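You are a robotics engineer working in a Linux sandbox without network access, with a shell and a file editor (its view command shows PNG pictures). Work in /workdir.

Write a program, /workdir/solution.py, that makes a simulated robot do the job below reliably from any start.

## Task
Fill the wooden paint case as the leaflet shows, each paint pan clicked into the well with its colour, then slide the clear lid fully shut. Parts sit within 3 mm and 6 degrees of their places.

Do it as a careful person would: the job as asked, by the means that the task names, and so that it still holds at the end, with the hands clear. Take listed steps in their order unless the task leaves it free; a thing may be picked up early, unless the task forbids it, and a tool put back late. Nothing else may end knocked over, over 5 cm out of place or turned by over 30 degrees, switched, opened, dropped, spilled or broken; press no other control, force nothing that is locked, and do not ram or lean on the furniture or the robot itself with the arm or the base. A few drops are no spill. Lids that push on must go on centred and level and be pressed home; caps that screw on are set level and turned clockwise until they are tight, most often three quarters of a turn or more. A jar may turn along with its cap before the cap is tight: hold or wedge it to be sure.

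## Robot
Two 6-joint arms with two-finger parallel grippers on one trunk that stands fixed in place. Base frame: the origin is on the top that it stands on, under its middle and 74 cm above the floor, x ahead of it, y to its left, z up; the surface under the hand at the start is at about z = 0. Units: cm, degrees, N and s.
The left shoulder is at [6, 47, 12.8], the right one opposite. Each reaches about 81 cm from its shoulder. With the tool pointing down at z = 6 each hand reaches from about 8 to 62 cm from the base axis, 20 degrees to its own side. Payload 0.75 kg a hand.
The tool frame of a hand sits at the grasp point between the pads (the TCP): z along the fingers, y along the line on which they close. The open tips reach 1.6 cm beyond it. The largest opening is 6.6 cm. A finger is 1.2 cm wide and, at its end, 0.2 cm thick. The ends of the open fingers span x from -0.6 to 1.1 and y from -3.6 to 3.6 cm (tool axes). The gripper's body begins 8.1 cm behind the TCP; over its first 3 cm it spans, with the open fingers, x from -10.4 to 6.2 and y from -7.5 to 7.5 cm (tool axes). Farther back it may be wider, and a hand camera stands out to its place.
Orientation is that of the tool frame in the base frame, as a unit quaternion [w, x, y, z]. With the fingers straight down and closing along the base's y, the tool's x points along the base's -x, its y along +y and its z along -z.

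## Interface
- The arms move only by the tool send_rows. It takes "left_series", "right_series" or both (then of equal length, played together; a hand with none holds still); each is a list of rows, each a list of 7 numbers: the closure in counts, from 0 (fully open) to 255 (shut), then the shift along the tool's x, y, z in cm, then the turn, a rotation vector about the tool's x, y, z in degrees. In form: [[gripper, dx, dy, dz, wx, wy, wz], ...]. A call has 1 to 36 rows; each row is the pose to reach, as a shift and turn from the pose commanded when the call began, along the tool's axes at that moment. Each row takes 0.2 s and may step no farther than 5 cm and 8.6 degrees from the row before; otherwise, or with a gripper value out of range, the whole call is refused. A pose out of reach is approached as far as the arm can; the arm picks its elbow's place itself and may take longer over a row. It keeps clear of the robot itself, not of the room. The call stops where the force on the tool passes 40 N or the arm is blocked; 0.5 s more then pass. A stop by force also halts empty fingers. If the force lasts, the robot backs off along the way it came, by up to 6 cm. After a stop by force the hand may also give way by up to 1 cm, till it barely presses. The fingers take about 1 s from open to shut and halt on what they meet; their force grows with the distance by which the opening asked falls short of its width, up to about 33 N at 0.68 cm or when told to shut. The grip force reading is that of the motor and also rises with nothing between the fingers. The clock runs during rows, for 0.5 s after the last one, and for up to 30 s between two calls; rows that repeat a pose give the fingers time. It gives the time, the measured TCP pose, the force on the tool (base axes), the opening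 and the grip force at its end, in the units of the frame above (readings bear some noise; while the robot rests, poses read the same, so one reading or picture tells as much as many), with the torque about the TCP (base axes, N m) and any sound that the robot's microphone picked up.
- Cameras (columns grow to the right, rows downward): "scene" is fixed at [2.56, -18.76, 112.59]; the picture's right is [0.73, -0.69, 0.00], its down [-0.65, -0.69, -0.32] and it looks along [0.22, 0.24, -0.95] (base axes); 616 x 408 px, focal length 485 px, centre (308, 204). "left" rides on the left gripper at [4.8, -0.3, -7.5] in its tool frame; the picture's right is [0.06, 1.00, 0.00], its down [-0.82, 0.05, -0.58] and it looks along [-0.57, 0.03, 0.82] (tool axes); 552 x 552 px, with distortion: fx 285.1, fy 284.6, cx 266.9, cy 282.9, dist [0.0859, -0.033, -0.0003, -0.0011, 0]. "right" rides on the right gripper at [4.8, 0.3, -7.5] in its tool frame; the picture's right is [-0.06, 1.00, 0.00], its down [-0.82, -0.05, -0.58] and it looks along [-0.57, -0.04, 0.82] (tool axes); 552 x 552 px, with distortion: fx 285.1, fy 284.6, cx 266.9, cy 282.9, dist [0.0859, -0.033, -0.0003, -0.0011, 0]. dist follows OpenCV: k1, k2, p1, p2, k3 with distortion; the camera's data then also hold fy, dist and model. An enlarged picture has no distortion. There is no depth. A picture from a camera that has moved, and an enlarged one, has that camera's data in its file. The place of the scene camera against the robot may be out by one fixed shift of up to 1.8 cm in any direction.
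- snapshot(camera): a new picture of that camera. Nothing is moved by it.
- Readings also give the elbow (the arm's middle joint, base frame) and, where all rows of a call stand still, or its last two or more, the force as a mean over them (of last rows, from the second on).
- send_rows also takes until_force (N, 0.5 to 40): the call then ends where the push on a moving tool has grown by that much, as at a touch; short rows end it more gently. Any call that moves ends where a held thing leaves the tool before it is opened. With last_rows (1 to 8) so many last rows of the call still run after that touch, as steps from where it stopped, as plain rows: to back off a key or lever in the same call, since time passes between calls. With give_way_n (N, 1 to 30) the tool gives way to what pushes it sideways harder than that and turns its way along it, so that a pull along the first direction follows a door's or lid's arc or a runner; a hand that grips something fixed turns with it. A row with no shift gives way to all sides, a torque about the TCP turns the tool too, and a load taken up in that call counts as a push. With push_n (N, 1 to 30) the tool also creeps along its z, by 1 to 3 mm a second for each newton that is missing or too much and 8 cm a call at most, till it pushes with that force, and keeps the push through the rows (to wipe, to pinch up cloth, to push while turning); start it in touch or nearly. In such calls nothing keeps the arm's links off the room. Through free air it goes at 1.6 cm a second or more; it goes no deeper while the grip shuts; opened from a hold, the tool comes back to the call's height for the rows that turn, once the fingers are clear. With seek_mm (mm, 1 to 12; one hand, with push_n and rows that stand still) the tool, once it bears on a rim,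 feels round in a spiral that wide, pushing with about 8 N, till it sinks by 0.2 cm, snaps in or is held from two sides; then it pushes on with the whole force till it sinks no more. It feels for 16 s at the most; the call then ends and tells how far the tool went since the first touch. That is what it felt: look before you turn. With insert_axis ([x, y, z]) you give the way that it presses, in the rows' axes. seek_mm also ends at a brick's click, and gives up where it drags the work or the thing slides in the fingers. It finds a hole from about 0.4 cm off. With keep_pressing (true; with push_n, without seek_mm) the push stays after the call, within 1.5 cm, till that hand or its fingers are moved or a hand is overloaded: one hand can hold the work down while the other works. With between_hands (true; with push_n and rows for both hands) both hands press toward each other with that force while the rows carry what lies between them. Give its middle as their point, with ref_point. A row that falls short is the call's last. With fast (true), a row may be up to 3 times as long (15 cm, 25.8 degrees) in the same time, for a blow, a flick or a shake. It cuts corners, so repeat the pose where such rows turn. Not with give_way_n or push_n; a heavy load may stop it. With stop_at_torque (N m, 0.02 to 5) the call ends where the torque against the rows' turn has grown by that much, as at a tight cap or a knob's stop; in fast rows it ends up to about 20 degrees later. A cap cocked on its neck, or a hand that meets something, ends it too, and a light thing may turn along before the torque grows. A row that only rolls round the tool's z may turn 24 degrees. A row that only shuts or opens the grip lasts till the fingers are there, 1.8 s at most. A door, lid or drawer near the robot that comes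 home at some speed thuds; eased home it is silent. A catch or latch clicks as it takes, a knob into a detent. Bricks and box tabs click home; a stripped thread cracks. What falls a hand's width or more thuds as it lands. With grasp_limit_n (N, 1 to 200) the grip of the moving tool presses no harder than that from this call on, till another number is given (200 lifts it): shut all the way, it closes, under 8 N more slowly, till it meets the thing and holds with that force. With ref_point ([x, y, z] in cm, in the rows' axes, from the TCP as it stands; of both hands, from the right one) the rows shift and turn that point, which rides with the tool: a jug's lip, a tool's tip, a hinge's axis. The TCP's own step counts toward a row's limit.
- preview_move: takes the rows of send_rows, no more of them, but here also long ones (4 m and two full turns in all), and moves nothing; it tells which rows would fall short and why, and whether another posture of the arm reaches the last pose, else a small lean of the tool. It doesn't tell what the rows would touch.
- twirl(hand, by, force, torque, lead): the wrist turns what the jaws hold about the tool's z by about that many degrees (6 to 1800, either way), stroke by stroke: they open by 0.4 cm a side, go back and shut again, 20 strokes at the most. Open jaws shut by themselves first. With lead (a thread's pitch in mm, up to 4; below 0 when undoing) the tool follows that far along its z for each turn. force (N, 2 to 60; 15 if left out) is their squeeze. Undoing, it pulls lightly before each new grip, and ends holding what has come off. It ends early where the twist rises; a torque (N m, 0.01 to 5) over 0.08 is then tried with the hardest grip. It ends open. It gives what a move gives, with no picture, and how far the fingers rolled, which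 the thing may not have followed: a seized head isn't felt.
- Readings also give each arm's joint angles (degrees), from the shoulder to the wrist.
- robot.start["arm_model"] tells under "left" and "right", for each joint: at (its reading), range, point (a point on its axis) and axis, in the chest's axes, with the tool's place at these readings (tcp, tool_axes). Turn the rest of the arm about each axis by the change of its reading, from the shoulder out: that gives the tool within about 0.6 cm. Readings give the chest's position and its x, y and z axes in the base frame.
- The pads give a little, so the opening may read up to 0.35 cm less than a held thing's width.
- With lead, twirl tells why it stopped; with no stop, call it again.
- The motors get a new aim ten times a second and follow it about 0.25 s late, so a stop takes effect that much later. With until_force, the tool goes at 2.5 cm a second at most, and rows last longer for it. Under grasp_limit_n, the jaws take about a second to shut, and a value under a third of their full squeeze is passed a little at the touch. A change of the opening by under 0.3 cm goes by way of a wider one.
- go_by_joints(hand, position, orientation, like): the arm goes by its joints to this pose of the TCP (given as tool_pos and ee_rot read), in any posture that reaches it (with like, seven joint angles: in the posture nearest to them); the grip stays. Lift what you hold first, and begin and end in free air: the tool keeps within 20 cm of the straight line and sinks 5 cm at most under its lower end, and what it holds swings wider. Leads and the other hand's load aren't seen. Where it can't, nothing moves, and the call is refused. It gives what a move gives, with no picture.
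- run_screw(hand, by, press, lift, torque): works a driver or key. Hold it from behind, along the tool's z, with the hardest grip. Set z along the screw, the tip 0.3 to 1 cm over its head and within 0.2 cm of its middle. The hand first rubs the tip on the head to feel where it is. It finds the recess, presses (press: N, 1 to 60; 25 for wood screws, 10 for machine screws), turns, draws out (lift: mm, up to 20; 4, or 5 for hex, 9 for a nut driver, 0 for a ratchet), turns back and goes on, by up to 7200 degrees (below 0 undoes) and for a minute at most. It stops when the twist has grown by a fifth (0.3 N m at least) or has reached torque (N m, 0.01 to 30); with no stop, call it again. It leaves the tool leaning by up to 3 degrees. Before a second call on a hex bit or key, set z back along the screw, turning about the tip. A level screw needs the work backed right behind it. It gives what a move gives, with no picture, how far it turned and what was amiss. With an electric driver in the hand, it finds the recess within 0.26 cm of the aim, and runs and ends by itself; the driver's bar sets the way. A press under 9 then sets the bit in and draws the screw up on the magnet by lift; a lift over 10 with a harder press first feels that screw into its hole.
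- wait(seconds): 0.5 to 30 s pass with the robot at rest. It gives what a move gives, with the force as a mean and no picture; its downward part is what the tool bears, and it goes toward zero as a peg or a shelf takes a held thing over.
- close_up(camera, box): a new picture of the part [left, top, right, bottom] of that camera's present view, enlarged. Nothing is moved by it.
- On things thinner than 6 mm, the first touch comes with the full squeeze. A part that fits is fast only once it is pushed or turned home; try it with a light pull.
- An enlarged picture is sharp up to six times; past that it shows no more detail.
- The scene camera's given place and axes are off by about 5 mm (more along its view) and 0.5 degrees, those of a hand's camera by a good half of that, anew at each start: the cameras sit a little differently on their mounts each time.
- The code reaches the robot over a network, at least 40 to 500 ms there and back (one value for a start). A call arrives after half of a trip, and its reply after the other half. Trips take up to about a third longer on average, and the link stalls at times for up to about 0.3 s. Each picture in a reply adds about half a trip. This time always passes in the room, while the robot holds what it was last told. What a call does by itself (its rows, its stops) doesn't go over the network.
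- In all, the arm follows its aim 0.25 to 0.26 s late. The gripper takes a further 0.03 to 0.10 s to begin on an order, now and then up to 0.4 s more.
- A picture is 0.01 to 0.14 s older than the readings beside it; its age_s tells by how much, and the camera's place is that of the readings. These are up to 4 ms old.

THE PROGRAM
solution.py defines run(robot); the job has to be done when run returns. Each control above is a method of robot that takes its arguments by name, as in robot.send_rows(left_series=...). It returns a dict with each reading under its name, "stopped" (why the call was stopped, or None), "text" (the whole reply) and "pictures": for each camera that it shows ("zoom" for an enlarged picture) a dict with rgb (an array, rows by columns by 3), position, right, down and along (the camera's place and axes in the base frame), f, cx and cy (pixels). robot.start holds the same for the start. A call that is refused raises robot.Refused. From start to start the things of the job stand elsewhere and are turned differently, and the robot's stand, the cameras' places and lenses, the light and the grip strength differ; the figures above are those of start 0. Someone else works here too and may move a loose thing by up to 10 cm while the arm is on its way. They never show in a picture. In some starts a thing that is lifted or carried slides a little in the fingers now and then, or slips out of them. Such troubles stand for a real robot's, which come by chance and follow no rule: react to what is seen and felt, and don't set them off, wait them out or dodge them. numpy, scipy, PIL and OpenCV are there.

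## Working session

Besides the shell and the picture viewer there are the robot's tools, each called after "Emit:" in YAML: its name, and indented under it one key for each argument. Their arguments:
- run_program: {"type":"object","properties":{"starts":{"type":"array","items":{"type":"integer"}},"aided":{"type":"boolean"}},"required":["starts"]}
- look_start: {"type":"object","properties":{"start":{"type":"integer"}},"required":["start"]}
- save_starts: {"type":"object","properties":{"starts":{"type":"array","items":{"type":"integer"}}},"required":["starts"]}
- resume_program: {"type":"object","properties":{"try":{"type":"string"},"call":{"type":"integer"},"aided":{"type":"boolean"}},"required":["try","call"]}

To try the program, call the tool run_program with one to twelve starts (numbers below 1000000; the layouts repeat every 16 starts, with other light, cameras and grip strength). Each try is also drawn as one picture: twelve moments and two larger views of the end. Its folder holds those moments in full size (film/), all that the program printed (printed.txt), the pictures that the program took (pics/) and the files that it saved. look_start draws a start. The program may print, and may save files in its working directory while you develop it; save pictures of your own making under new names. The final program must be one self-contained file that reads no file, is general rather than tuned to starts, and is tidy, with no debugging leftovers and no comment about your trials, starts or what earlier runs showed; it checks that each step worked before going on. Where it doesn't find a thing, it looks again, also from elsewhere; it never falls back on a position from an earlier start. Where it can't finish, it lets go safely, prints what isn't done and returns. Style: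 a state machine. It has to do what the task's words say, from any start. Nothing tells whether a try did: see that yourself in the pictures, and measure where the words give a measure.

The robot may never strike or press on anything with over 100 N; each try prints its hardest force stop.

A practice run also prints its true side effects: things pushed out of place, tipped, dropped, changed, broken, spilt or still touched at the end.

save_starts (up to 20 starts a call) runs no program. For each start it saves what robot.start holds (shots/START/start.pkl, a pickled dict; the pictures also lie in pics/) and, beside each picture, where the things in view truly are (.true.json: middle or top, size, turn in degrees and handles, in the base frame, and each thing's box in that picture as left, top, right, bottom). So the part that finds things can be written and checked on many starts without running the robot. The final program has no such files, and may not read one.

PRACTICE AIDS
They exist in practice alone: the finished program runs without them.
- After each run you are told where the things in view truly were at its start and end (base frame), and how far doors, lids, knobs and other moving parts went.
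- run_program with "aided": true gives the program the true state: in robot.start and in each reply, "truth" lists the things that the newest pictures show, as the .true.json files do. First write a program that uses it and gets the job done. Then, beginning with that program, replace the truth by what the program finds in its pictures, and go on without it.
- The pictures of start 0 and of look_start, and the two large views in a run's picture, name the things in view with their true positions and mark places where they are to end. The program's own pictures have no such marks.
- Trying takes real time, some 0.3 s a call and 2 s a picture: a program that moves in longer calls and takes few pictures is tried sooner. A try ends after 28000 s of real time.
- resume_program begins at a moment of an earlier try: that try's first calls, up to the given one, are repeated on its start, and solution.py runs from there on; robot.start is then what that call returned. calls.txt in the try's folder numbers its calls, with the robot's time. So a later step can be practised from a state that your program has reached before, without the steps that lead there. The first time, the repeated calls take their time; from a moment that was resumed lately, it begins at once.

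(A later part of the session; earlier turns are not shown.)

```bash
cd /workdir && wc -l src/* && cat dev/build.sh dev/sh.sh && cat src/60_job.py
```

```text
  157 src/00_base.py
  328 src/10_arm.py
  274 src/20_view.py
  137 src/30_shapes.py
  174 src/40_find.py
  275 src/50_plan.py
  601 src/60_job.py
 1946 total
#!/bin/bash
# usage: build.sh [dev files...]  -> solution.py ; no args: final build (strips #dev lines)
cd /workdir
if [ $# -eq 0 ]; then cat src/*.py | grep -v '#dev$' > solution.py; else cat src/*.py "$@" > solution.py; fi
python3 -c "import ast;ast.parse(open('solution.py').read())"
show () 
{ 
    awk -v a="$2" -v b="$3" '{split($1,t,"/"); if(t[2]!="") c=t[2]+0; if(c>=a&&c<=b) print}' runs/$1/printed.txt | cut -c1-200
}


# ---------------------------------------------------------------------------------------------
# The job
# ---------------------------------------------------------------------------------------------

# Where the hands look from: distance and bearing (toward the middle) from the shoulder, height,
# pitch and roll.
OVERVIEW = [(40, 50, 30, 8, 0), (40, 18, 30, 5, 0), (22, 25, 25, 0, 0), (22, 75, 25, 0, 0), (36, 82, 28, 0, 0)]
FURTHER_VIEWS = [(r, bearing, z, pitch, roll) for r, z, pitch, roll in
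                 ((34, 22, 0, 90), (46, 20, 12, 0), (34, 22, 0, -90), (24, 16, -10, 0))
                 for bearing in (95, 65, 35, 5) if r < 40 or bearing < 90]
# Views of the case for the calibration: distance short of it, height, pitch and roll.
CASE_VIEWS = [(0, 13, 0, -140), (0, 13, 0, -65), (2, 11, 25, 0), (0, 11, 0, 0), (0, 13, 0, 70),
              (0, 15, 0, 140), (8, 19, 0, 0)]
IN_HAND = [0.3, 0.3, 0.2, 3, 3, 3]
# Where a part is aimed, from the middle of its place, each time that it has stopped on the rim.
ASIDES = [(0, 0), (0, 0), (0.1, 0), (-0.1, 0), (0, 0.1), (0, -0.1), (0.12, 0.12), (-0.12, -0.12),
          (0.12, -0.12), (-0.12, 0.12)]
MOST_TROUBLES, MOST_DETOURS, MOST_STEPS = 8, 6, 500


class Job:
    """The state machine.  Each state is a method that gives the next state."""

    def __init__(self, robot):
        self.robot = robot
        self.arms = [Arm(robot, side) for side in ("left", "right")]
        self.scene = Scene(self.arms)
        self.views = []
        self.troubles, self.detours = Counter(), Counter()
        self.unpressed, self.unchecked = set(), set()
        self.name = "case"    # what is being worked on
        self.arm = None       # the working arm
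        self.plan = None
        self.hold = None      # pose of the held part in the tool frame
        self.seat = None      # the pose in the case that the part is being brought to
        self.goal = None      # the same in the base frame

    def run(self, state):
        for step in itertools.count():
            log('STATE', state.__name__, self.name); checkpoint(self, state.__name__)  #dev
            try:
                state = state()
            except (Trouble, self.robot.Refused) as trouble:
                print(f"Trouble: {trouble}.")
                self.troubles[self.name] += 1
                if isinstance(trouble, Missing):
                    self.scene.loose.pop(self.name, None)
                state = self.recover if self.troubles[self.name] <= MOST_TROUBLES else self.give_up
            if state is None:
                return
            if step == MOST_STEPS:
                state = self.give_up

    # Moving and looking

    def travel(self, arm, goal, without=()):
        """Go to a pose by a clear way, with the part in hand if there is one."""
        hand, hold = hand_points(arm.width), self.hold if arm is self.arm else None
        if hold is not None:
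            hand = np.r_[hand, load_points(PARTS[self.name].solids, hold)]
        path = self.scene.route(arm, goal, hand, self.scene.obstacles(arm, without), hold)
        if not arm.follow(path, 3.4 if hold is None else 2.4):
            raise Trouble(f"the {arm.side} arm was stopped on its way")

    def rise(self, arm, height, speed=2.0):
        """Go straight up till the fingertips are at that height."""
        lacking = height - apply(arm.tool, (0, 0, FINGERTIP))[2]
        if lacking > 0:
            arm.glide(raised(arm.tool, lacking), speed)

    def withdraw(self, arm):
        """Let go, take the fingers straight up and only then open them wide."""
        if arm.closure == 255:
            arm.grip(min(arm.width + 0.7, WIDEST))
        self.rise(arm, 8, 1.5)
        if arm.closure:
            arm.grip(WIDEST)

    def use(self, arm):
        """Make this the working arm, with the other one out of its way."""
        if self.arm not in (None, arm):
            self.park(self.arm)
        self.arm = arm

    def park(self, arm):
        self.travel(arm, tool_down(arm.shoulder * (1, 1, 0) + (22, 0, 24)))

    def look_from(self, arm, radius, bearing, height, pitch, roll):
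        """A view from a place given by distance and bearing from the shoulder, if the arm gets there."""
        heading = -arm.sign * bearing
        place = arm.shoulder * (1, 1, 0) + turn(z=heading) @ (radius, 0, height)
        self.use(arm)
        try:
            self.travel(arm, tool_down(place, heading, pitch) @ flat(0, 0, roll))
        except Trouble:
            log('no view', arm.side, radius, bearing, height, pitch, roll)  #dev
            return None
        return arm.look()

    def views_of(self, place, arms):
        """Views of a place, first from near by and then of the whole table."""
        arms = sorted(arms, key=lambda arm: norm(place - arm.shoulder) - 12 * (arm is self.arm))
        for arm in arms:
            distance, bearing = norm((place - arm.shoulder)[:2]), -arm.sign * arm.heading(place)
            for height, roll in ((17, 0), (13, 90), (13, -90)) if distance < 70 else ():
                radius = np.clip(distance - 2, 20, 55)
                yield self.look_from(arm, radius, bearing, height, max(0, 1.6 * (radius - 47)), roll)
        for places in (OVERVIEW, FURTHER_VIEWS):
            for arm in arms:
                for place in places:
                    yield self.look_from(arm, *place)

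    def held_solids(self, view):
        solids = [] if self.hold is None else PARTS[self.name].solids
        return [solid.at(view.tool @ self.hold) for solid in solids]

    def see_case(self, view):
        """The case as this view shows it, or None.  Keeps the scene up to date."""
        fit = spot_case(view, self.scene.filled, self.scene.case, covers=self.held_solids(view))
        log('case', fit and (untwist(inv(self.scene.case) @ fit.pose), round(fit.score, 2), fit.count))  #dev
        if fit:
            self.scene.case = levelled(fit.pose)
        return fit and fit.pose

    def aim_at_seat(self, view):
        """Set the goal from this view of the case.  Tells whether the case is where it was."""
        expected, case = self.scene.case, self.see_case(view)
        if case is not None:
            self.goal = case @ self.seat
        return case is not None and shifted(case, expected) < 1.0

    def see_held(self, view):
        """Measure how the part sits in the fingers."""
        if not self.holds_something():
            raise Trouble(f"the {self.name} has slipped out of the fingers")
        fit = view.fit(PARTS[self.name].edges, view.tool @ self.hold, IN_HAND, 12)
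        log('held', untwist(inv(view.tool @ self.hold) @ fit.pose), round(fit.score, 2), fit.count)  #dev
        if fit.score < 0.55:
            raise Trouble(f"the {self.name} is not in the fingers as it was")
        self.hold = inv(view.tool) @ fit.pose

    def holds_something(self):
        return self.arm.closure == 255 and self.arm.width > 0.1

    # Getting to know the arms and the table

    def wake(self):
        for arm in self.arms:
            arm.sync()
            arm.grip(WIDEST)
        for arm in self.arms:
            self.park(arm)
            arm.balance = white_balance(self.robot.snapshot(camera=arm.side)["pictures"][arm.side]["rgb"])
        return self.find_case

    def find_case(self):
        for place in OVERVIEW + FURTHER_VIEWS:
            for arm in self.arms:
                view = self.look_from(arm, *place)
                fit = view and spot_case(view, (), loose=True)
                if fit:
                    self.scene.case = levelled(fit.pose)
                    return self.calibrate
        raise Trouble("the case is not to be seen")

    def calibrate(self):
        sightings, self.views = [], []
        for arm in sorted(self.arms, key=lambda arm: arm is not self.arm):
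            out = self.scene.case[:3, 3] - arm.shoulder
            distance, bearing = norm(out[:2]), -arm.sign * arm.heading(self.scene.case[:3, 3])
            views = []
            for short, height, pitch, roll in CASE_VIEWS:
                radius = min(distance - short, 60)
                lean = max(pitch, 1.6 * (radius - 50) + height - 12, 2 * (distance - radius - 10))
                views.append(self.look_from(arm, radius, bearing, height, min(lean, 35), roll))
            views += [self.look_from(arm, *place) for place in OVERVIEW]
            for view in filter(None, views):
                fit = spot_case(view, (), loose=True)
                if fit:
                    sightings.append(sighting(view, fit, view.q, [0.015] * 3 + [0.08] * 3))
                self.views.append(view)
            for view in self.views[-2:]:
                sightings += finger_sighting(view)
        case, agreed = calibrate(self.arms, sightings, self.scene.case)
        for arm in self.arms:
            votes = [vote for vote, seen in zip(agreed, sightings) if seen.arm is arm]
            if sum(votes) < max(6, 0.75 * len(votes)):
                raise Trouble("the views of the case do not agree")
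        self.scene.case = case
        log('case', untwist(self.scene.case), *(arm.cal for arm in self.arms))  #dev
        return self.survey

    def survey(self):
        scene = self.scene
        for view in self.views:
            view.place()
        leaflet = spot_leaflet(self.views)
        if leaflet is not None:
            scene.fixtures.append(LEAFLET.at(leaflet))
        carton = spot_carton(self.views, scene.covers())
        if carton is not None:
            scene.fixtures.append(CARTON.at(carton).grown(0.7))
        log('leaflet', leaflet is not None and untwist(leaflet), 'carton', carton is not None and untwist(carton))  #dev
        high = [view for view in self.views if view.eye[2] > 25]
        for name in PARTS:
            fits = []
            for fit in filter(None, (spot(view, name, scene.covers()) for view in high)):
                fits.append(fit)
                if fit.count > 150:
                    break
            if fits:
                scene.loose[name] = levelled(max(fits, key=lambda fit: fit.count * fit.score ** 2).pose)
            log(name, len(fits), fits and untwist(scene.loose[name])[[0, 1, 5]])  #dev
        self.views = []
        return self.choose

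    # Fetching a part

    def choose(self):
        scene = self.scene
        for arm in self.arms:
            if arm.has_heard("pop"):
                self.unpressed = scene.filled & set(WELLS)
            arm.heard.clear()
        if self.unpressed and "lid" not in scene.filled:
            self.name = min(self.unpressed)
            return self.revisit
        if self.unchecked:
            return self.inspect
        todo = [name for name in PARTS if name not in scene.filled]
        if not todo:
            return self.finish
        self.name = todo[0]
        return self.approach if self.name in scene.loose else self.search

    def search(self):
        scene, name = self.scene, self.name
        for view in filter(None, self.views_of(self.arm.tool[:3, 3], self.arms)):
            case, place = self.see_case(view), locate(view, name, scene)
            if place is None:
                continue
            log('found', untwist(place)); tr(self, name, False)  #dev
            if case is not None and apart(place, case @ PARTS[name].seat) < 0.3 and seated(view, case, name):
                self.put_in()
            else:
                scene.loose[name] = place
            return self.choose
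        raise Trouble(f"the {name} is not to be seen")

    def approach(self):
        name = self.name
        self.plan = plan = self.scene.next_move(name, self.detours[name] < MOST_DETOURS)
        if plan is None:
            raise Missing(f"no hand can take the {name} to its place")
        log('plan', plan.thing, plan.arm.side, round(plan.cost, 2), untwist(plan.source @ inv(plan.hold))[:3], 'pitch', plan.pitch, 'width', plan.width, plan.opening, 'spot', plan.spot is not None and untwist(plan.spot))  #dev
        self.detours[name] += plan.spot is not None
        self.hover()
        return self.take_case if plan.thing == "case" else self.grasp

    def hover(self):
        """Bring the opened fingers over what the plan has them take."""
        plan = self.plan
        self.use(plan.arm)
        plan.arm.closure = closure_for(plan.opening)
        self.travel(plan.arm, raised(plan.source @ inv(plan.hold), HOVER))

    def close_on(self, goal, what):
        """Come down to the goal and shut the fingers."""
        arm, width = self.arm, self.plan.width
        arm.glide(raised(goal, 2.0), 1.5)
        arm.settle(raised(goal, 2.0), PAD, (0.2, 0.2, 0.6, 2, 2, 2))
        arm.glide(raised(goal, 0.5), 0.7)
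        if arm.lower(goal, PAD) > 0.35:
            raise Trouble(f"the fingers do not get down round the {what}")
        arm.grip(0)
        log('grasped', arm.miss(goal, PAD), arm.width)  #dev
        if not width - 0.45 < arm.width < width + 0.3 or not self.holds_something():
            raise Trouble(f"the fingers did not close on the {what}")

    def grasp(self):
        arm, name, plan = self.arm, self.name, self.plan
        askew = plan.source[2, 3] > 0
        covers = [] if name == "lid" else case_solids(self.scene.case)
        fit = arm.look().fit(PARTS[name].edges, plan.source, ASKEW if askew else LEVEL, 14, covers)
        log('part', untwist(inv(plan.source) @ fit.pose), round(fit.score, 2), fit.count)  #dev
        if fit.score < 0.6:
            raise Missing(f"the {name} is no longer where it was seen")
        source = righted(name, fit.pose) if askew else levelled(fit.pose)
        goal = source @ inv(plan.hold)
        self.close_on(goal, name)
        self.hold = inv(arm.tool) @ source
        self.hold[1, 3] = plan.hold[1, 3]
        del self.scene.loose[name]
        if self.in_grooves():
            return self.shut_lid
        if not arm.glide(raised(arm.tool, max(1.5, CASE_TOP + 1 - source[2, 3])), 1.5):
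            raise Trouble(f"the {name} was not lifted")
        if plan.spot is not None:
            return self.set_down
        return self.carry_lid if name == "lid" else self.carry

    def bring_over(self, target, height):
        """Carry the held part to above the target, turned as suits the arm.  Gives that turn of it."""
        arm, scene = self.arm, self.scene
        places = [target @ spin for spin in spins_of(self.name)]
        cost, place = scene.best_stance(arm, self.hold, places, self.plan.width + 0.5,
                                        scene.obstacles(arm, [self.name]))
        if cost == math.inf:
            raise Trouble(f"the {self.name} cannot be put in its place as it is held")
        self.travel(arm, raised(place @ inv(self.hold), height))
        return inv(target) @ place

    def release(self):
        self.hold = None
        self.arm.grip(self.plan.width + 0.7, self.arm.aim)

    def set_down(self):
        arm = self.arm
        place = self.plan.spot @ self.bring_over(self.plan.spot, 5.3)
        with suppress(Trouble):
            self.see_held(arm.look())
        goal = place @ inv(self.hold)
        arm.glide(raised(goal, 0.8), 1.0)
        arm.lower(raised(goal, -0.15), self.hold[:3, 3], 3.0)
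        self.scene.loose[self.name] = levelled(arm.tool @ self.hold)
        self.release()
        self.withdraw(arm)
        tr(self, self.name)  #dev
        return self.choose

    # Moving the case, where it does not suit a part as it stands

    def take_case(self):
        scene, plan = self.scene, self.plan
        if self.see_case(self.arm.look()) is None or shifted(scene.case, plan.source) > 1.5:
            return self.regain_case
        self.close_on(scene.case @ inv(plan.hold), "wall of the case")
        return self.drag_case

    def drag_case(self):
        arm, plan = self.arm, self.plan
        path = [arm.joints(T) for T in tow_path(plan.source, plan.spot, plan.hold)[1:]]
        if not arm.follow(path, 0.6):
            raise Trouble("the case does not slide")
        self.scene.case = plan.spot
        tr(self, 'lid')  #dev
        self.release()
        self.withdraw(arm)
        return self.regain_case

    def regain_case(self):
        arms = self.arms if self.hold is None else [self.arm]
        for view in filter(None, self.views_of(self.scene.case[:3, 3], arms)):
            if self.see_case(view) is not None:
                return self.choose if self.hold is None else self.carry_lid if self.name == "lid" else self.carry
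        raise Trouble("the case is not to be seen")

    # Putting a part in the case

    def carry(self):
        seat = PARTS[self.name].seat
        self.seat = seat @ self.bring_over(self.scene.case @ seat, 4.3)
        view = self.arm.look()
        self.see_held(view)
        return self.insert if self.aim_at_seat(view) else self.regain_case

    def insert(self):
        """Lower the part into its place.  Where it stops on the rim, lift it and try a little aside."""
        arm, name = self.arm, self.name
        for attempt, aside in enumerate(ASIDES):
            arm.glide(raised(self.goal @ inv(self.hold), 1.4), 1.2)
            view = arm.look()
            self.see_held(view)
            self.aim_at_seat(view)
            goal, point = self.goal @ flat(*aside) @ inv(self.hold), self.hold[:3, 3]
            arm.settle(raised(goal, 1.2), point, (0.25, 0.25, 0.35, 1.5, 1.5, 1.5))
            arm.lower(raised(goal, 0.9), point)
            arm.plunge(raised(goal, TRAY_TOP - WELL_FLOOR), point, 0.3)
            left = arm.lower(goal, point)
            log('left', attempt, left, arm.miss(goal, point))  #dev
            if left < (0.3 if name in WELLS else min(0.18 + 0.02 * attempt, 0.3)) and self.holds_something():
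                self.release()
                self.put_in()
                return self.press if name in WELLS else self.check
        raise Trouble(f"the {name} does not go down into its place")

    def put_in(self):
        """Note that the part is in its place, and what is still to be done about that."""
        self.scene.filled.add(self.name)
        self.unchecked.add(self.name)
        self.unpressed |= {self.name} & set(WELLS)

    def revisit(self):
        """Go back to a pan that may not be clicked in."""
        scene = self.scene
        self.plan = scene.plan(self.name, scene.case @ PARTS[self.name].seat)
        if self.plan is None:
            raise Trouble(f"no hand can press the {self.name} home")
        self.seat = inv(scene.case) @ self.plan.source
        self.hover()
        return self.press if self.aim_at_seat(self.arm.look()) else self.regain_case

    def press(self):
        """Push a pan home with the fingertips, harder and harder till it has clicked."""
        arm = self.arm
        goal = self.goal @ inv(self.plan.hold)
        goal = raised(goal, self.goal[2, 3] + PAINT_LEVEL - apply(goal, (0.35, 0, FINGERTIP))[2])
        arm.glide(raised(goal, 1.2), 1.2)
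        arm.grip(0.4)
        arm.glide(raised(goal, 0.2), 0.5)
        for force in (6, 10, 15, 20):
            arm.drive([arm.bear((0, 0, -force), PAD)] * 2)
            log('pressed', arm.miss(goal, PAD), arm.load(), arm.heard)  #dev
            if force >= 10 and arm.has_heard("snap"):
                break
        arm.glide(raised(goal, 1.0), 1.0)
        self.unpressed.discard(self.name)
        return self.check

    def check(self):
        """A look at the part from where the hand is.  Before the lid goes on, all are checked anew."""
        self.withdraw(self.arm)
        view = self.arm.look()
        case = self.see_case(view)
        tr(self, self.name)  #dev
        if case is not None and seated(view, case, self.name):
            self.unchecked.discard(self.name)
        if len(self.scene.filled) == len(PARTS) - 1:
            self.unchecked = set(self.scene.filled)
        return self.choose

    def inspect(self):
        """Look at the whole case from above, with the other hand too if a part seems astray."""
        scene, seen = self.scene, False
        points = apply(scene.case, corners((-10, -3, 3, 10), (-7, 0, 7), (TRAY_TOP,)))
        for arm in (self.arm, self.helper):
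            self.use(arm)
            goal = scene.viewpoint(arm, points)
            if goal is None:
                continue
            self.travel(arm, goal)
            view = arm.look()
            case = self.see_case(view)
            if case is not None:
                seen = True
                self.unchecked = {name for name in self.unchecked if not seated(view, case, name)}
            if not self.unchecked:
                return self.choose
        if not seen:
            return self.regain_case
        astray = [name for name in PARTS if name in self.unchecked]
        scene.filled -= self.unchecked
        self.unchecked, self.name = set(), astray[0]
        raise Missing(f"the {self.name} does not sit in its place")

    # The lid

    @property
    def helper(self):
        return next(arm for arm in self.arms if arm is not self.arm)

    def in_grooves(self):
        """Whether the hand has the lid, with its nose under the lips of the case."""
        if self.name != "lid" or self.hold is None:
            return False
        nose = apply(inv(self.scene.case) @ self.arm.tool @ self.hold, LID_NOSE)
        return nose[0] < LIPS_END and abs(nose[1]) < 1 and abs(nose[2] - GROOVE_FLOOR) < 0.5

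    def watch(self):
        """Have the other hand look at the case and the lid.  Gives the lid's nose in the case's frame."""
        arm, view = self.arm, self.helper.look()
        covers = [HAND_BLOCK.at(arm.tool)]
        case = spot_case(view, self.scene.filled, self.scene.case, covers=covers)
        lid = view.fit(lid_edges, arm.tool @ self.hold, [0.5, 0.5, 0.4, 1.5, 2.5, 1.5], 14, covers)
        log('watch case', case and (untwist(inv(self.scene.case) @ case.pose), round(case.score, 2), case.count), 'lid', untwist(inv(arm.tool @ self.hold) @ lid.pose), round(lid.score, 2), lid.count)  #dev
        if case is None or lid.score < 0.55 or not self.holds_something():
            raise Trouble("the case and the lid are not seen where they should be")
        self.scene.case = levelled(case.pose)
        against = inv(case.pose) @ lid.pose
        self.hold = inv(arm.tool) @ self.scene.case @ against
        log('   nose', apply(against, LID_NOSE), 'knob', apply(against, (10, 0, 0)), rotvec(against[:3, :3])); tr(self, 'lid')  #dev
        return apply(against, LID_NOSE)

    def lid_goal(self, depth, nose=0.0, tail=0.0):
        """The tool pose at which the lid is that far in, with its nose and tail that much too high."""
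        slope = math.degrees((nose - tail) / 21)
        lid = LID_ENTRY @ pose(LID_NOSE + (-depth, 0, nose), turn(y=slope)) @ pose(-LID_NOSE)
        return self.scene.case @ lid @ inv(self.hold)

    def carry_lid(self):
        arm, helper, scene = self.arm, self.helper, self.scene
        self.see_held(arm.look())
        if scene.run_in_cost(arm, self.hold) == math.inf:
            raise Trouble("the lid cannot be slid in as it is held")
        self.travel(arm, self.lid_goal(-1.5, 2.2, 2.2))
        self.see_held(arm.look())
        mouth = apply(scene.case, corners((4, 9, 14, 19), (-8, 0, 8), (GROOVE_FLOOR,)))
        keep_off = [solid.grown(2.0) for solid in arm.solids(arm.joints(self.lid_goal(7.5)))]
        goal = scene.viewpoint(helper, mouth, keep_off)
        if goal is None:
            raise Trouble("the other hand cannot see the open end of the case")
        self.travel(helper, goal)
        return self.lay_lid

    def lay_lid(self):
        """Lay the lid's nose on the ledge in front of the grooves."""
        arm, expected = self.arm, self.scene.case
        self.watch()
        if shifted(self.scene.case, expected) > 1.5:
            self.park(self.helper)
            return self.carry_lid
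        arm.glide(self.lid_goal(0, 0.9, 1.2), 1.0)
        for _ in range(3):
            self.watch()
            goal, nose = self.lid_goal(0, 0.8, 1.1), apply(self.hold, LID_NOSE)
            if norm(arm.miss(goal, nose)[:2]) < 0.2:
                break
            arm.settle(goal, nose, (0.12, 0.12, 0.25, 1.0, 1.0, 0.7))
        for sink, gap in ((0.2, 0.12), (0.45, 0.12), (0.7, 0.25)):
            arm.glide(self.lid_goal(0, -sink, 0.3), 0.4)
            x, y, z = self.watch()
            if x < 11.4 and abs(y) < 0.35 and z < GROOVE_FLOOR + gap:
                return self.enter_lid
        raise Trouble("the lid's nose does not lie on the ledge")

    def enter_lid(self):
        for depth, sink in ((3.0, 0.1), (7.5, 0.0)):
            self.arm.glide(self.lid_goal(depth, -sink, sink), 0.5)
            if self.watch()[0] > LIPS_END + 3.3 - depth or not self.in_grooves():
                raise Trouble("the lid does not run in its grooves")
        return self.shut_lid

    def shut_lid(self):
        """Push the lid home with the fingers loose round its knob, so that it cannot jam."""
        arm = self.arm
        arm.grip(2.3)
        self.park(self.helper)
        near, home, back = (self.lid_goal(depth, 0.3, 0.3) for depth in (19.5, 22.5, 21.5))
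        if (inv(self.scene.case) @ arm.tool @ self.hold)[0, 3] > 3:
            arm.glide(near, 1.0)
        arm.glide(home, 0.3)
        tr(self, 'lid')  #dev
        arm.glide(back, 0.5)
        self.hold = None
        self.put_in()
        self.withdraw(arm)
        return self.choose

    # Troubles and endings

    def recover(self):
        """Get clear; then try again with the part as it is held, or begin afresh with it."""
        for arm in self.arms:
            arm.sync()
        if self.name == "case":
            return self.wake
        arm, scene = self.arm, self.scene
        if self.plan is not None:
            scene.failures[self.plan.thing, self.plan.arm.side, self.plan.pitch] += 1
        if self.hold is None or not self.holds_something():
            self.hold = self.plan = None
            self.withdraw(arm)
            return self.choose
        if self.in_grooves():
            arm.glide(self.lid_goal(-0.3, 0.1, 0.2), 0.6)
        arm.glide(raised(arm.tool, max(0.5, CASE_TOP + 1.5 - (arm.tool @ self.hold)[2, 3])), 1.0)
        self.park(self.helper)
        if self.troubles[self.name] % 2 and self.plan.spot is None:
            return self.regain_case if self.name == "lid" else self.carry
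        return self.put_aside

    def put_aside(self):
        scene, name = self.scene, self.name
        for spot in scene.free_spots(name, self.arm.tool @ self.hold):
            if scene.placing_cost(name, self.arm, self.hold, self.plan.width, spot) < 2:
                self.plan = self.plan._replace(spot=spot)
                return self.set_down
        raise Trouble(f"there is no free spot for the {name}")

    def give_up(self):
        with suppress(Trouble, self.robot.Refused):
            if self.hold is not None and self.holds_something() and not self.in_grooves():
                self.put_aside()()
        return self.finish

    def finish(self):
        self.hold = None
        for arm in self.arms:
            with suppress(Trouble, self.robot.Refused):
                self.withdraw(arm)
                self.park(arm)
        todo = [name for name in PARTS if name not in self.scene.filled - self.unpressed - self.unchecked]
        print("Not in place: " + ", ".join(todo) + "." if todo else "The case is filled and its lid is shut.")
        return None


def run(robot):
    job = Job(robot)
    job.run(job.wake)
```

```bash
cd /workdir && cat src/00_base.py src/10_arm.py
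```

```text
"""Fill the paint case as its leaflet shows and slide the lid shut.

Both arms first calibrate themselves by looking at the case, whose shape is known.  Every part is
then located, in the hand and in the case, by fitting its edges to the pictures of a hand camera.
Units are cm, degrees, N and s; a pose is a 4 x 4 matrix.
"""
import copy
import itertools
import math
from collections import Counter, namedtuple
from contextlib import suppress
from functools import lru_cache

import cv2
import numpy as np
from scipy.optimize import least_squares
from scipy.spatial import ConvexHull
from scipy.spatial.transform import Rotation


class Trouble(Exception):
    """A step did not work; the state machine decides how to go on."""


class Missing(Trouble):
    """A part is not where it was taken to be."""


# ---------------------------------------------------------------------------------------------
# Poses and solids
# ---------------------------------------------------------------------------------------------

inv = np.linalg.inv
norm = np.linalg.norm
UP = np.array([0.0, 0.0, 1.0])


def turn(x=0.0, y=0.0, z=0.0):
    """Rotation matrix of a rotation vector."""
    return cv2.Rodrigues(np.radians([x, y, z]))[0]


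def rotvec(R):
    return np.degrees(Rotation.from_matrix(R).as_rotvec())


def pose(p=(0, 0, 0), R=None):
    T = np.eye(4)
    T[:3, 3] = p
    if R is not None:
        T[:3, :3] = R
    return T


def flat(x, y, yaw=0.0, z=0.0):
    """Pose of something that lies level."""
    return pose((x, y, z), turn(z=yaw))


def blend(A, B, share):
    return A @ twist(untwist(inv(A) @ B) * share)


def twist(v):
    """Pose from a shift and a rotation vector."""
    return pose(v[:3], turn(*v[3:]))


def untwist(T):
    return np.r_[T[:3, 3], rotvec(T[:3, :3])]


def raised(T, dz):
    return pose((0, 0, dz)) @ T


def apply(T, points):
    return np.asarray(points, float) @ T[:3, :3].T + T[:3, 3]


def yaw_of(T):
    return math.degrees(math.atan2(T[1, 0], T[0, 0]))


def tilt_of(T):
    return math.degrees(math.acos(np.clip(T[2, 2], -1, 1)))


def levelled(T, z=0.0):
    return flat(T[0, 3], T[1, 3], yaw_of(T), z)


def wrap(angle, period=360.0):
    return (angle + period / 2) % period - period / 2


def apart(A, B):
    """Horizontal distance between two poses."""
    return norm(A[:2, 3] - B[:2, 3])


def shifted(A, B):
    """How far a point 10 cm from the origin can be apart between two level poses."""
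    return apart(A, B) + 10 * math.radians(abs(wrap(yaw_of(A) - yaw_of(B))))


def tool_down(p, yaw=0.0, pitch=0.0):
    """Tool pose with the fingers down, leaning by pitch toward the heading yaw."""
    return pose(p, turn(z=yaw) @ turn(y=-pitch) @ np.diag([-1.0, 1.0, -1.0]))


def corners(xs, ys, zs):
    return np.array(list(itertools.product(xs, ys, zs)), float)


def ring(radius, z, n=32, centre=(0.0, 0.0)):
    a = np.arange(n) * 2 * np.pi / n
    return np.c_[centre[0] + radius * np.cos(a), centre[1] + radius * np.sin(a), np.full(n, z)]


class Solid:
    """A convex body, kept as its faces' planes."""

    def __init__(self, points, planes=None):
        self.points = np.asarray(points, float)
        if planes is None:
            planes = np.unique(ConvexHull(self.points).equations.round(6), axis=0)
        self.planes = planes

    def at(self, T):
        return Solid(apply(T, self.points), self.planes @ inv(T))

    def grown(self, margin):
        return Solid(self.points, self.planes - (0, 0, 0, margin))

    def distance(self, points):
        """Distance of the points from the body (a lower bound; negative inside)."""
        return (points @ self.planes[:, :3].T + self.planes[:, 3]).max(axis=-1)

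    def hides(self, points, eye, margin):
        """Which points the body, grown by margin, hides from the eye."""
        start = points @ self.planes[:, :3].T + self.planes[:, 3] - margin
        end = self.planes[:, :3] @ eye + self.planes[:, 3] - margin
        cross = start / (start - end + 1e-12)
        enter = np.where(start > 0, cross, 0).max(axis=1)
        leave = np.where(end > 0, cross, 1).min(axis=1)
        return ~((start > 0) & (end > 0)).any(axis=1) & (enter < leave)


def box(xs, ys, zs):
    return Solid(corners(xs, ys, zs))


def post(radius, bottom, top):
    return Solid(np.r_[ring(radius, bottom, 12), ring(radius, top, 12)])


# ---------------------------------------------------------------------------------------------
# Arms
# ---------------------------------------------------------------------------------------------

UPPER_ARM, FOREARM, HAND, ELBOW_KINK = 30.594, 30.0, 19.97, 11.31
LINK_TO_TOOL = np.array([[0.0, 0.0, 1.0], [0.0, 1.0, 0.0], [-1.0, 0.0, 0.0]])
JOINT_MIN = np.array([-165, -98, 33, -110, 15, -165])
JOINT_MAX = np.array([165, 64, 173, 110, 120, 165])
WIDEST = 6.6
FINGERTIP = 1.6
STIFFNESS = np.array([75.0, 460.0, 395.0, 18.0, 65.0, 18.0])  # N cm for each degree of lag

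# Calibration: joint offsets, camera on its mount, shift of the base, sag under the arm's weight.
CAL_SIGMA = np.r_[[0.8] * 3, [3.0] * 3, [0.3] * 3, [0.3] * 3, 0.6, 0.3, 0.3, [0.3] * 3]


def closure_for(width):
    return int(round(255 * np.clip(1 - width / WIDEST, 0, 1)))


def finger_solids(width):
    """The two fingers in the tool frame: a wedge and a knuckle each."""
    solids = []
    for s in (1, -1):
        y = s * width / 2
        wedge = np.r_[corners((-0.15, 0.9), (y, y + s * 0.2), (FINGERTIP,)),
                      corners((-1.3, 2.9), (y, y + s * 2.2), (-5.0,))]
        solids += [Solid(wedge), box((-3.5, 3.55), (y, y + s * 2.3), (-8.1, -5.3))]
    return solids


def hand_points(width):
    """Points on the skin of the hand, in the tool frame."""
    points = []
    for h in (0, 0.5, 1, 1.6, 2.3, 3.2, 4.5, 6.6, 8.5):
        ys = np.array([width / 2, width / 2 + min(0.2 + 0.3 * h, 2.3)])
        points.append(corners((-0.6 - 0.2 * h, 0.2, 0.9 + 0.33 * h), np.r_[ys, -ys], (FINGERTIP - h,)))
    points.append(corners(np.linspace(-4, 6.2, 4), np.linspace(-7.5, 7.5, 6), (-8.1, -11.1)))
    points.append(corners((-7, -10.4), (-4, 0, 4), (-8.1, -11.1)))
    points.append(corners((-13.5, -9, -4, 4), (-4, 0, 4), (-11.5, -15, -19)))
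    return np.concatenate(points)


HAND_BLOCK = Solid(hand_points(WIDEST))


class Arm:
    """One arm: its calibrated kinematics, its hand camera and moves that allow for friction."""

    def __init__(self, robot, side):
        self.robot, self.side = robot, side
        self.sign = 1 if side == "left" else -1
        self.shoulder = np.add(robot.start["chest position"],
                               robot.start["arm_model"][side]["point"][1])
        self.cal = np.zeros(len(CAL_SIGMA))
        self.balance = np.ones(3)
        self.closure = 0
        self.heard = []
        self.read(robot.start)
        self.mount = inv(self.nominal(self.q)) @ camera_pose(robot.start["pictures"][side])
        self.aim = self.q.copy()
        self.last_view = View(self, robot.start["pictures"][side])

    # Kinematics.  Joint vectors are in terms of the readings; poses are true ones.

    def links(self, q):
        waist = turn(z=q[0])
        elbow = self.shoulder + waist @ turn(y=q[1] + ELBOW_KINK)[:, 2] * UPPER_ARM
        forearm = waist @ turn(y=q[1] + q[2] - 90)
        wrist = elbow + forearm[:, 0] * FOREARM
        R = forearm @ turn(x=q[3]) @ turn(y=q[4]) @ turn(x=q[5]) @ LINK_TO_TOOL
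        return elbow, wrist, pose(wrist + HAND * R[:, 2], R)

    def nominal(self, q):
        return self.links(q)[2]

    def nominal_joints(self, T):
        w = T[:3, 3] - HAND * T[:3, 2] - self.shoulder
        r, d = math.hypot(w[0], w[1]), norm(w)
        if not 3 < d < UPPER_ARM + FOREARM:
            return None
        waist = math.degrees(math.atan2(w[1], w[0]))
        inner = math.acos((UPPER_ARM ** 2 + FOREARM ** 2 - d * d) / (2 * UPPER_ARM * FOREARM))
        rise = math.acos((UPPER_ARM ** 2 + d * d - FOREARM ** 2) / (2 * UPPER_ARM * d))
        elbow = 180 + ELBOW_KINK - math.degrees(inner)
        shoulder = 90 - ELBOW_KINK - math.degrees(math.atan2(w[2], r) + rise)
        M = (turn(z=waist) @ turn(y=shoulder + elbow - 90)).T @ T[:3, :3] @ LINK_TO_TOOL.T
        wrist = math.atan2(M[1, 0], -M[2, 0]), math.acos(np.clip(M[0, 0], -1, 1)), \
            math.atan2(M[0, 1], M[0, 2])
        return np.r_[waist, shoulder, elbow, np.degrees(wrist)]

    @staticmethod
    def levers(q):
        """How much of the arm's weight bears on shoulder, elbow and wrist (0 to 1)."""
        wrist = math.cos(math.radians(q[1] + q[2] + q[4] - 90))
        elbow = 0.8 * math.cos(math.radians(q[1] + q[2] - 90)) + 0.2 * wrist
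        shoulder = 0.55 * math.sin(math.radians(q[1] + ELBOW_KINK)) + 0.45 * elbow
        return np.array([shoulder, elbow, wrist])

    def offsets(self, q, cal):
        offsets = cal[:6].copy()
        offsets[[1, 2, 4]] += cal[15:18] * self.levers(q)
        return offsets

    def forward(self, q, cal=None):
        cal = self.cal if cal is None else cal
        return pose(cal[12:15]) @ self.nominal(q + self.offsets(q, cal))

    def camera(self, q, cal=None):
        cal = self.cal if cal is None else cal
        return self.forward(q, cal) @ self.mount @ twist(cal[6:12])

    def joints(self, T):
        """Joints that put the tool at T, or None if it is out of reach."""
        q = self.nominal_joints(pose(-self.cal[12:15]) @ T)
        if q is None:
            return None
        q = q - self.offsets(q - self.cal[:6], self.cal)
        return q if np.all((q >= JOINT_MIN) & (q <= JOINT_MAX)) else None

    @property
    def tool(self):
        return self.forward(self.q)

    def heading(self, p):
        """Direction of a point as seen from the shoulder."""
        return math.degrees(math.atan2(p[1] - self.shoulder[1], p[0] - self.shoulder[0]))

    def skin(self, q, hand):
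        """Points on the hand and the forearm."""
        elbow, wrist, T = self.links(q + self.cal[:6])
        forearm = np.linspace(wrist, elbow, 6)[:, None] + corners((-3, 3), (-3, 3), (-3,))
        return np.r_[apply(T, hand), forearm.reshape(-1, 3)] + self.cal[12:15]

    def solids(self, q):
        """The hand and the forearm as bodies."""
        elbow, wrist, _ = self.links(q + self.cal[:6])
        forearm = np.array([wrist, elbow])[:, None] + corners(*[(-3, 3)] * 3) + self.cal[12:15]
        return [HAND_BLOCK.at(self.forward(q)), Solid(forearm.reshape(-1, 3))]

    # Motion

    def read(self, reply):
        w, x, y, z = reply[self.side + "_ee_rot"]
        T = pose(reply[self.side + "_tool_pos"], Rotation.from_quat([x, y, z, w]).as_matrix())
        self.q = self.nominal_joints(T)
        self.width = reply[self.side + "_width"]

    def sync(self):
        """Command the present pose outright, so that the commanded pose is known."""
        T = self.nominal(self.rest())
        x, y, z, w = Rotation.from_matrix(T[:3, :3]).as_quat().tolist()
        try:
            self.read(self.robot.go_by_joints(hand=self.side, position=T[:3, 3].tolist(),
                                              orientation=[w, x, y, z]))
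            self.aim = self.nominal_joints(T)
        except self.robot.Refused:
            self.aim = self.q.copy()

    def drag(self, q, way):
        """How far the aim has to lead the joints for them to move the given way (+1, 0, -1)."""
        load = max(self.levers(q)[0], 0.1)
        sag = np.array([0, 1.4 * load + 0.07, 0.4, 0, 0.05, 0])
        friction = np.array([0.08, 0.35 + 0.55 * load, 0.35, 0.12, 0.1, 0.15])
        return way * friction - sag

    def send(self, aims, closure=None):
        """Send one row for each aim, then one for a new closure.  Tells whether all of them ran."""
        back = inv(self.nominal(self.aim))
        rows = [[self.closure, *untwist(back @ self.nominal(a)).tolist()] for a in aims]
        if closure is not None:
            self.closure = closure
            rows.append([closure, *rows[-1][1:]])
        reply = self.robot.send_rows(**{self.side + "_series": rows})
        self.read(reply)
        self.heard += [line for line in reply["text"].splitlines() if line.startswith("heard")]
        if reply["stopped"] or "out of reach" in reply["text"]:
            self.aim = self.q.copy()
            return False
        self.aim = np.array(aims[-1])
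        return True

    def drive(self, aims):
        """Send any number of aims, in as many calls as the rows' limits need."""
        chain, last = [], self.aim
        for aim in aims:
            step = untwist(inv(self.nominal(last)) @ self.nominal(aim))
            n = math.ceil(max(norm(step[:3]) / 4.5, norm(step[3:]) / 7.5, 0.01))
            chain += list(np.linspace(last, aim, n + 1)[1:])
            last = aim
        while chain:
            back = inv(self.nominal(self.aim))
            n = 1
            while n < min(36, len(chain)) and norm(untwist(back @ self.nominal(chain[n]))[3:]) < 140:
                n += 1
            if not self.send(chain[:n]):
                return False
            chain = chain[n:]
        return True

    def follow(self, path, speed=3.2):
        """Move along a path of joint vectors, at speed cm a row."""
        path = np.array([self.q, *path])
        poses = [self.nominal(q) for q in path]
        steps = [untwist(inv(a) @ b) for a, b in zip(poses, poses[1:])]
        clock = np.cumsum([0] + [max(norm(s[:3]) / speed, norm(s[3:]) / min(2.2 * speed, 6.5), 1e-6)
                                 for s in steps])
        rows = math.ceil(clock[-1]) + 1
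        ticks = np.cumsum([0.5] + [1.0] * (rows - 2) + [0.5])
        way, last, aims = np.zeros(6), self.q, []
        for t in ticks / ticks[-1] * clock[-1]:
            q = np.array([np.interp(t, clock, column) for column in path.T])
            way = np.where(np.abs(q - last) > 0.02, np.sign(q - last), way)
            aims.append(q + self.drag(q, way))
            last = q
        return self.drive(aims)

    def line(self, start, end):
        """Joint path for a straight move between two poses, or None if it is out of reach."""
        step = untwist(inv(start) @ end)
        n = math.ceil(max(norm(step[:3]), norm(step[3:]) / 4, 1))
        path = [self.joints(start @ twist(step * k / n)) for k in range(1, n + 1)]
        if any(q is None for q in path) or np.abs(np.diff(path, axis=0)).max(initial=0) > 45:
            return None
        return path

    def glide(self, goal, speed=2.0):
        """Move straight to the goal."""
        path = self.line(self.tool, goal) or [self.joints(goal)]
        if path[-1] is None or np.abs(path[0] - self.q).max() > 45:
            raise Trouble(f"the {self.side} hand cannot reach where it has to go")
        return self.follow(path, speed)

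    def rest(self):
        """The aim at which no joint creeps."""
        return self.q + self.drag(self.q, 0)

    def slopes(self, point):
        """How a point that rides with the tool shifts, and the tool turns, for a degree of each joint."""
        T = self.tool
        moved = [self.forward(self.q + d) for d in 0.1 * np.eye(6)]
        return np.array([np.r_[apply(M, point) - apply(T, point), rotvec(M[:3, :3] @ T[:3, :3].T)]
                         for M in moved]).T / 0.1

    def miss(self, goal, point):
        """How far such a point, and the tool's turn, are from where they would be at the goal."""
        T = self.tool
        return np.r_[apply(T, point) - apply(goal, point), rotvec(T[:3, :3] @ goal[:3, :3].T)]

    def led(self, change):
        """The aim at which the joints make a small change and the others stay."""
        way = np.sign(change)
        lead = way * np.maximum(way * (self.aim - self.q), way * self.drag(self.q, 0.7 * way))
        return np.where(np.abs(change) > 0.02, self.q + change + lead, self.rest())

    def settle(self, goal, point, tolerance, tries=6, from_above=False):
        """Bring a point that rides with the tool to where it is when the tool is at goal.

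        tolerance holds the shifts and turns allowed, in base axes.  The large joints stick and
        slip, so the wrist does as much as it can.  With from_above the point is only lined up,
        so that the shoulder alone will bring it down on its goal.
        """
        for _ in range(tries):
            error, slopes = self.miss(goal, point), self.slopes(point)
            if from_above:
                fall = slopes[:, 1] / slopes[2, 1]
                error, slopes = error - fall * error[2], slopes - np.outer(fall, slopes[2])
                log('   line', error, round(self.miss(goal, point)[2], 2))  #dev
            error, slopes = error / tolerance, slopes / np.array(tolerance)[:, None]
            if np.abs(error).max() < 1:
                break
            for joints in ([4], [3], [5], [3, 4], [3, 4, 5], [1, 3, 4, 5], [0, 1, 3, 4, 5], list(range(6))):
                change = np.zeros(6)
                change[joints] = np.linalg.lstsq(slopes[:, joints], -error, rcond=1e-3)[0]
                if np.abs(error + slopes @ change).max() < 0.7:
                    break
            if not self.drive([self.led(change)]):
                break

    def load(self):
        """The downward force that the shoulder's lag stands for."""
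        lag = (self.aim - self.q - self.drag(self.q, 1))[1]
        return lag * STIFFNESS[1] / norm(self.tool[:2, 3] - self.shoulder[:2])

    def plunge(self, goal, point, beyond):
        """Line the point up over the goal, and take it through there in one move of the shoulder."""
        self.settle(goal, point, (0.05, 0.05, 1, 2, 2, 0.6), 8, from_above=True)
        change, aim = np.zeros(6), self.aim.copy()
        change[1] = -(self.miss(goal, point)[2] + beyond) / self.slopes(point)[2, 1]
        aim[1] = self.led(change)[1]
        self.drive([aim])

    def lower(self, goal, point, force=6.0):
        """Go down to the goal in small steps by the shoulder, while the wrist steers the point.

        Ends early where the tool bears on something.  Gives the height that is left.
        """
        weights, joints = 1 / np.array([0.05, 0.05, 0.05, 2.0, 2.0, 0.7]), [0, 1, 3, 4, 5]
        for _ in range(12):
            error = self.miss(goal, point)
            log('   lower', error, round(self.load(), 1))  #dev
            if error[2] < 0.1 or self.load() > force:
                break
            error[2] = min(error[2], 0.3)
            change = np.zeros(6)
            slopes = self.slopes(point)[:, joints] * weights[:, None]
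            change[joints] = np.linalg.lstsq(slopes, -error * weights, rcond=1e-3)[0]
            if not self.drive([self.led(change)]):
                break
        return self.miss(goal, point)[2]

    def bear(self, force, point):
        """The aim at which a point that touches something pushes on it with the force (base axes)."""
        torque = np.degrees(self.slopes(point)[:3].T @ force)
        lag = torque / STIFFNESS
        return self.q + lag + self.drag(self.q, np.clip(lag / 0.3, -1, 1) * (1, 1, 0, 0, 0, 0))

    def grip(self, width, aim=None):
        """Open or shut the fingers to a width."""
        self.send([self.rest() if aim is None else aim], closure_for(width))

    def has_heard(self, sound):
        return any(sound in line for line in self.heard)

    def look(self):
        picture = self.robot.snapshot(camera=self.side)["pictures"][self.side]
        self.last_view = View(self, picture)
        return self.last_view
```

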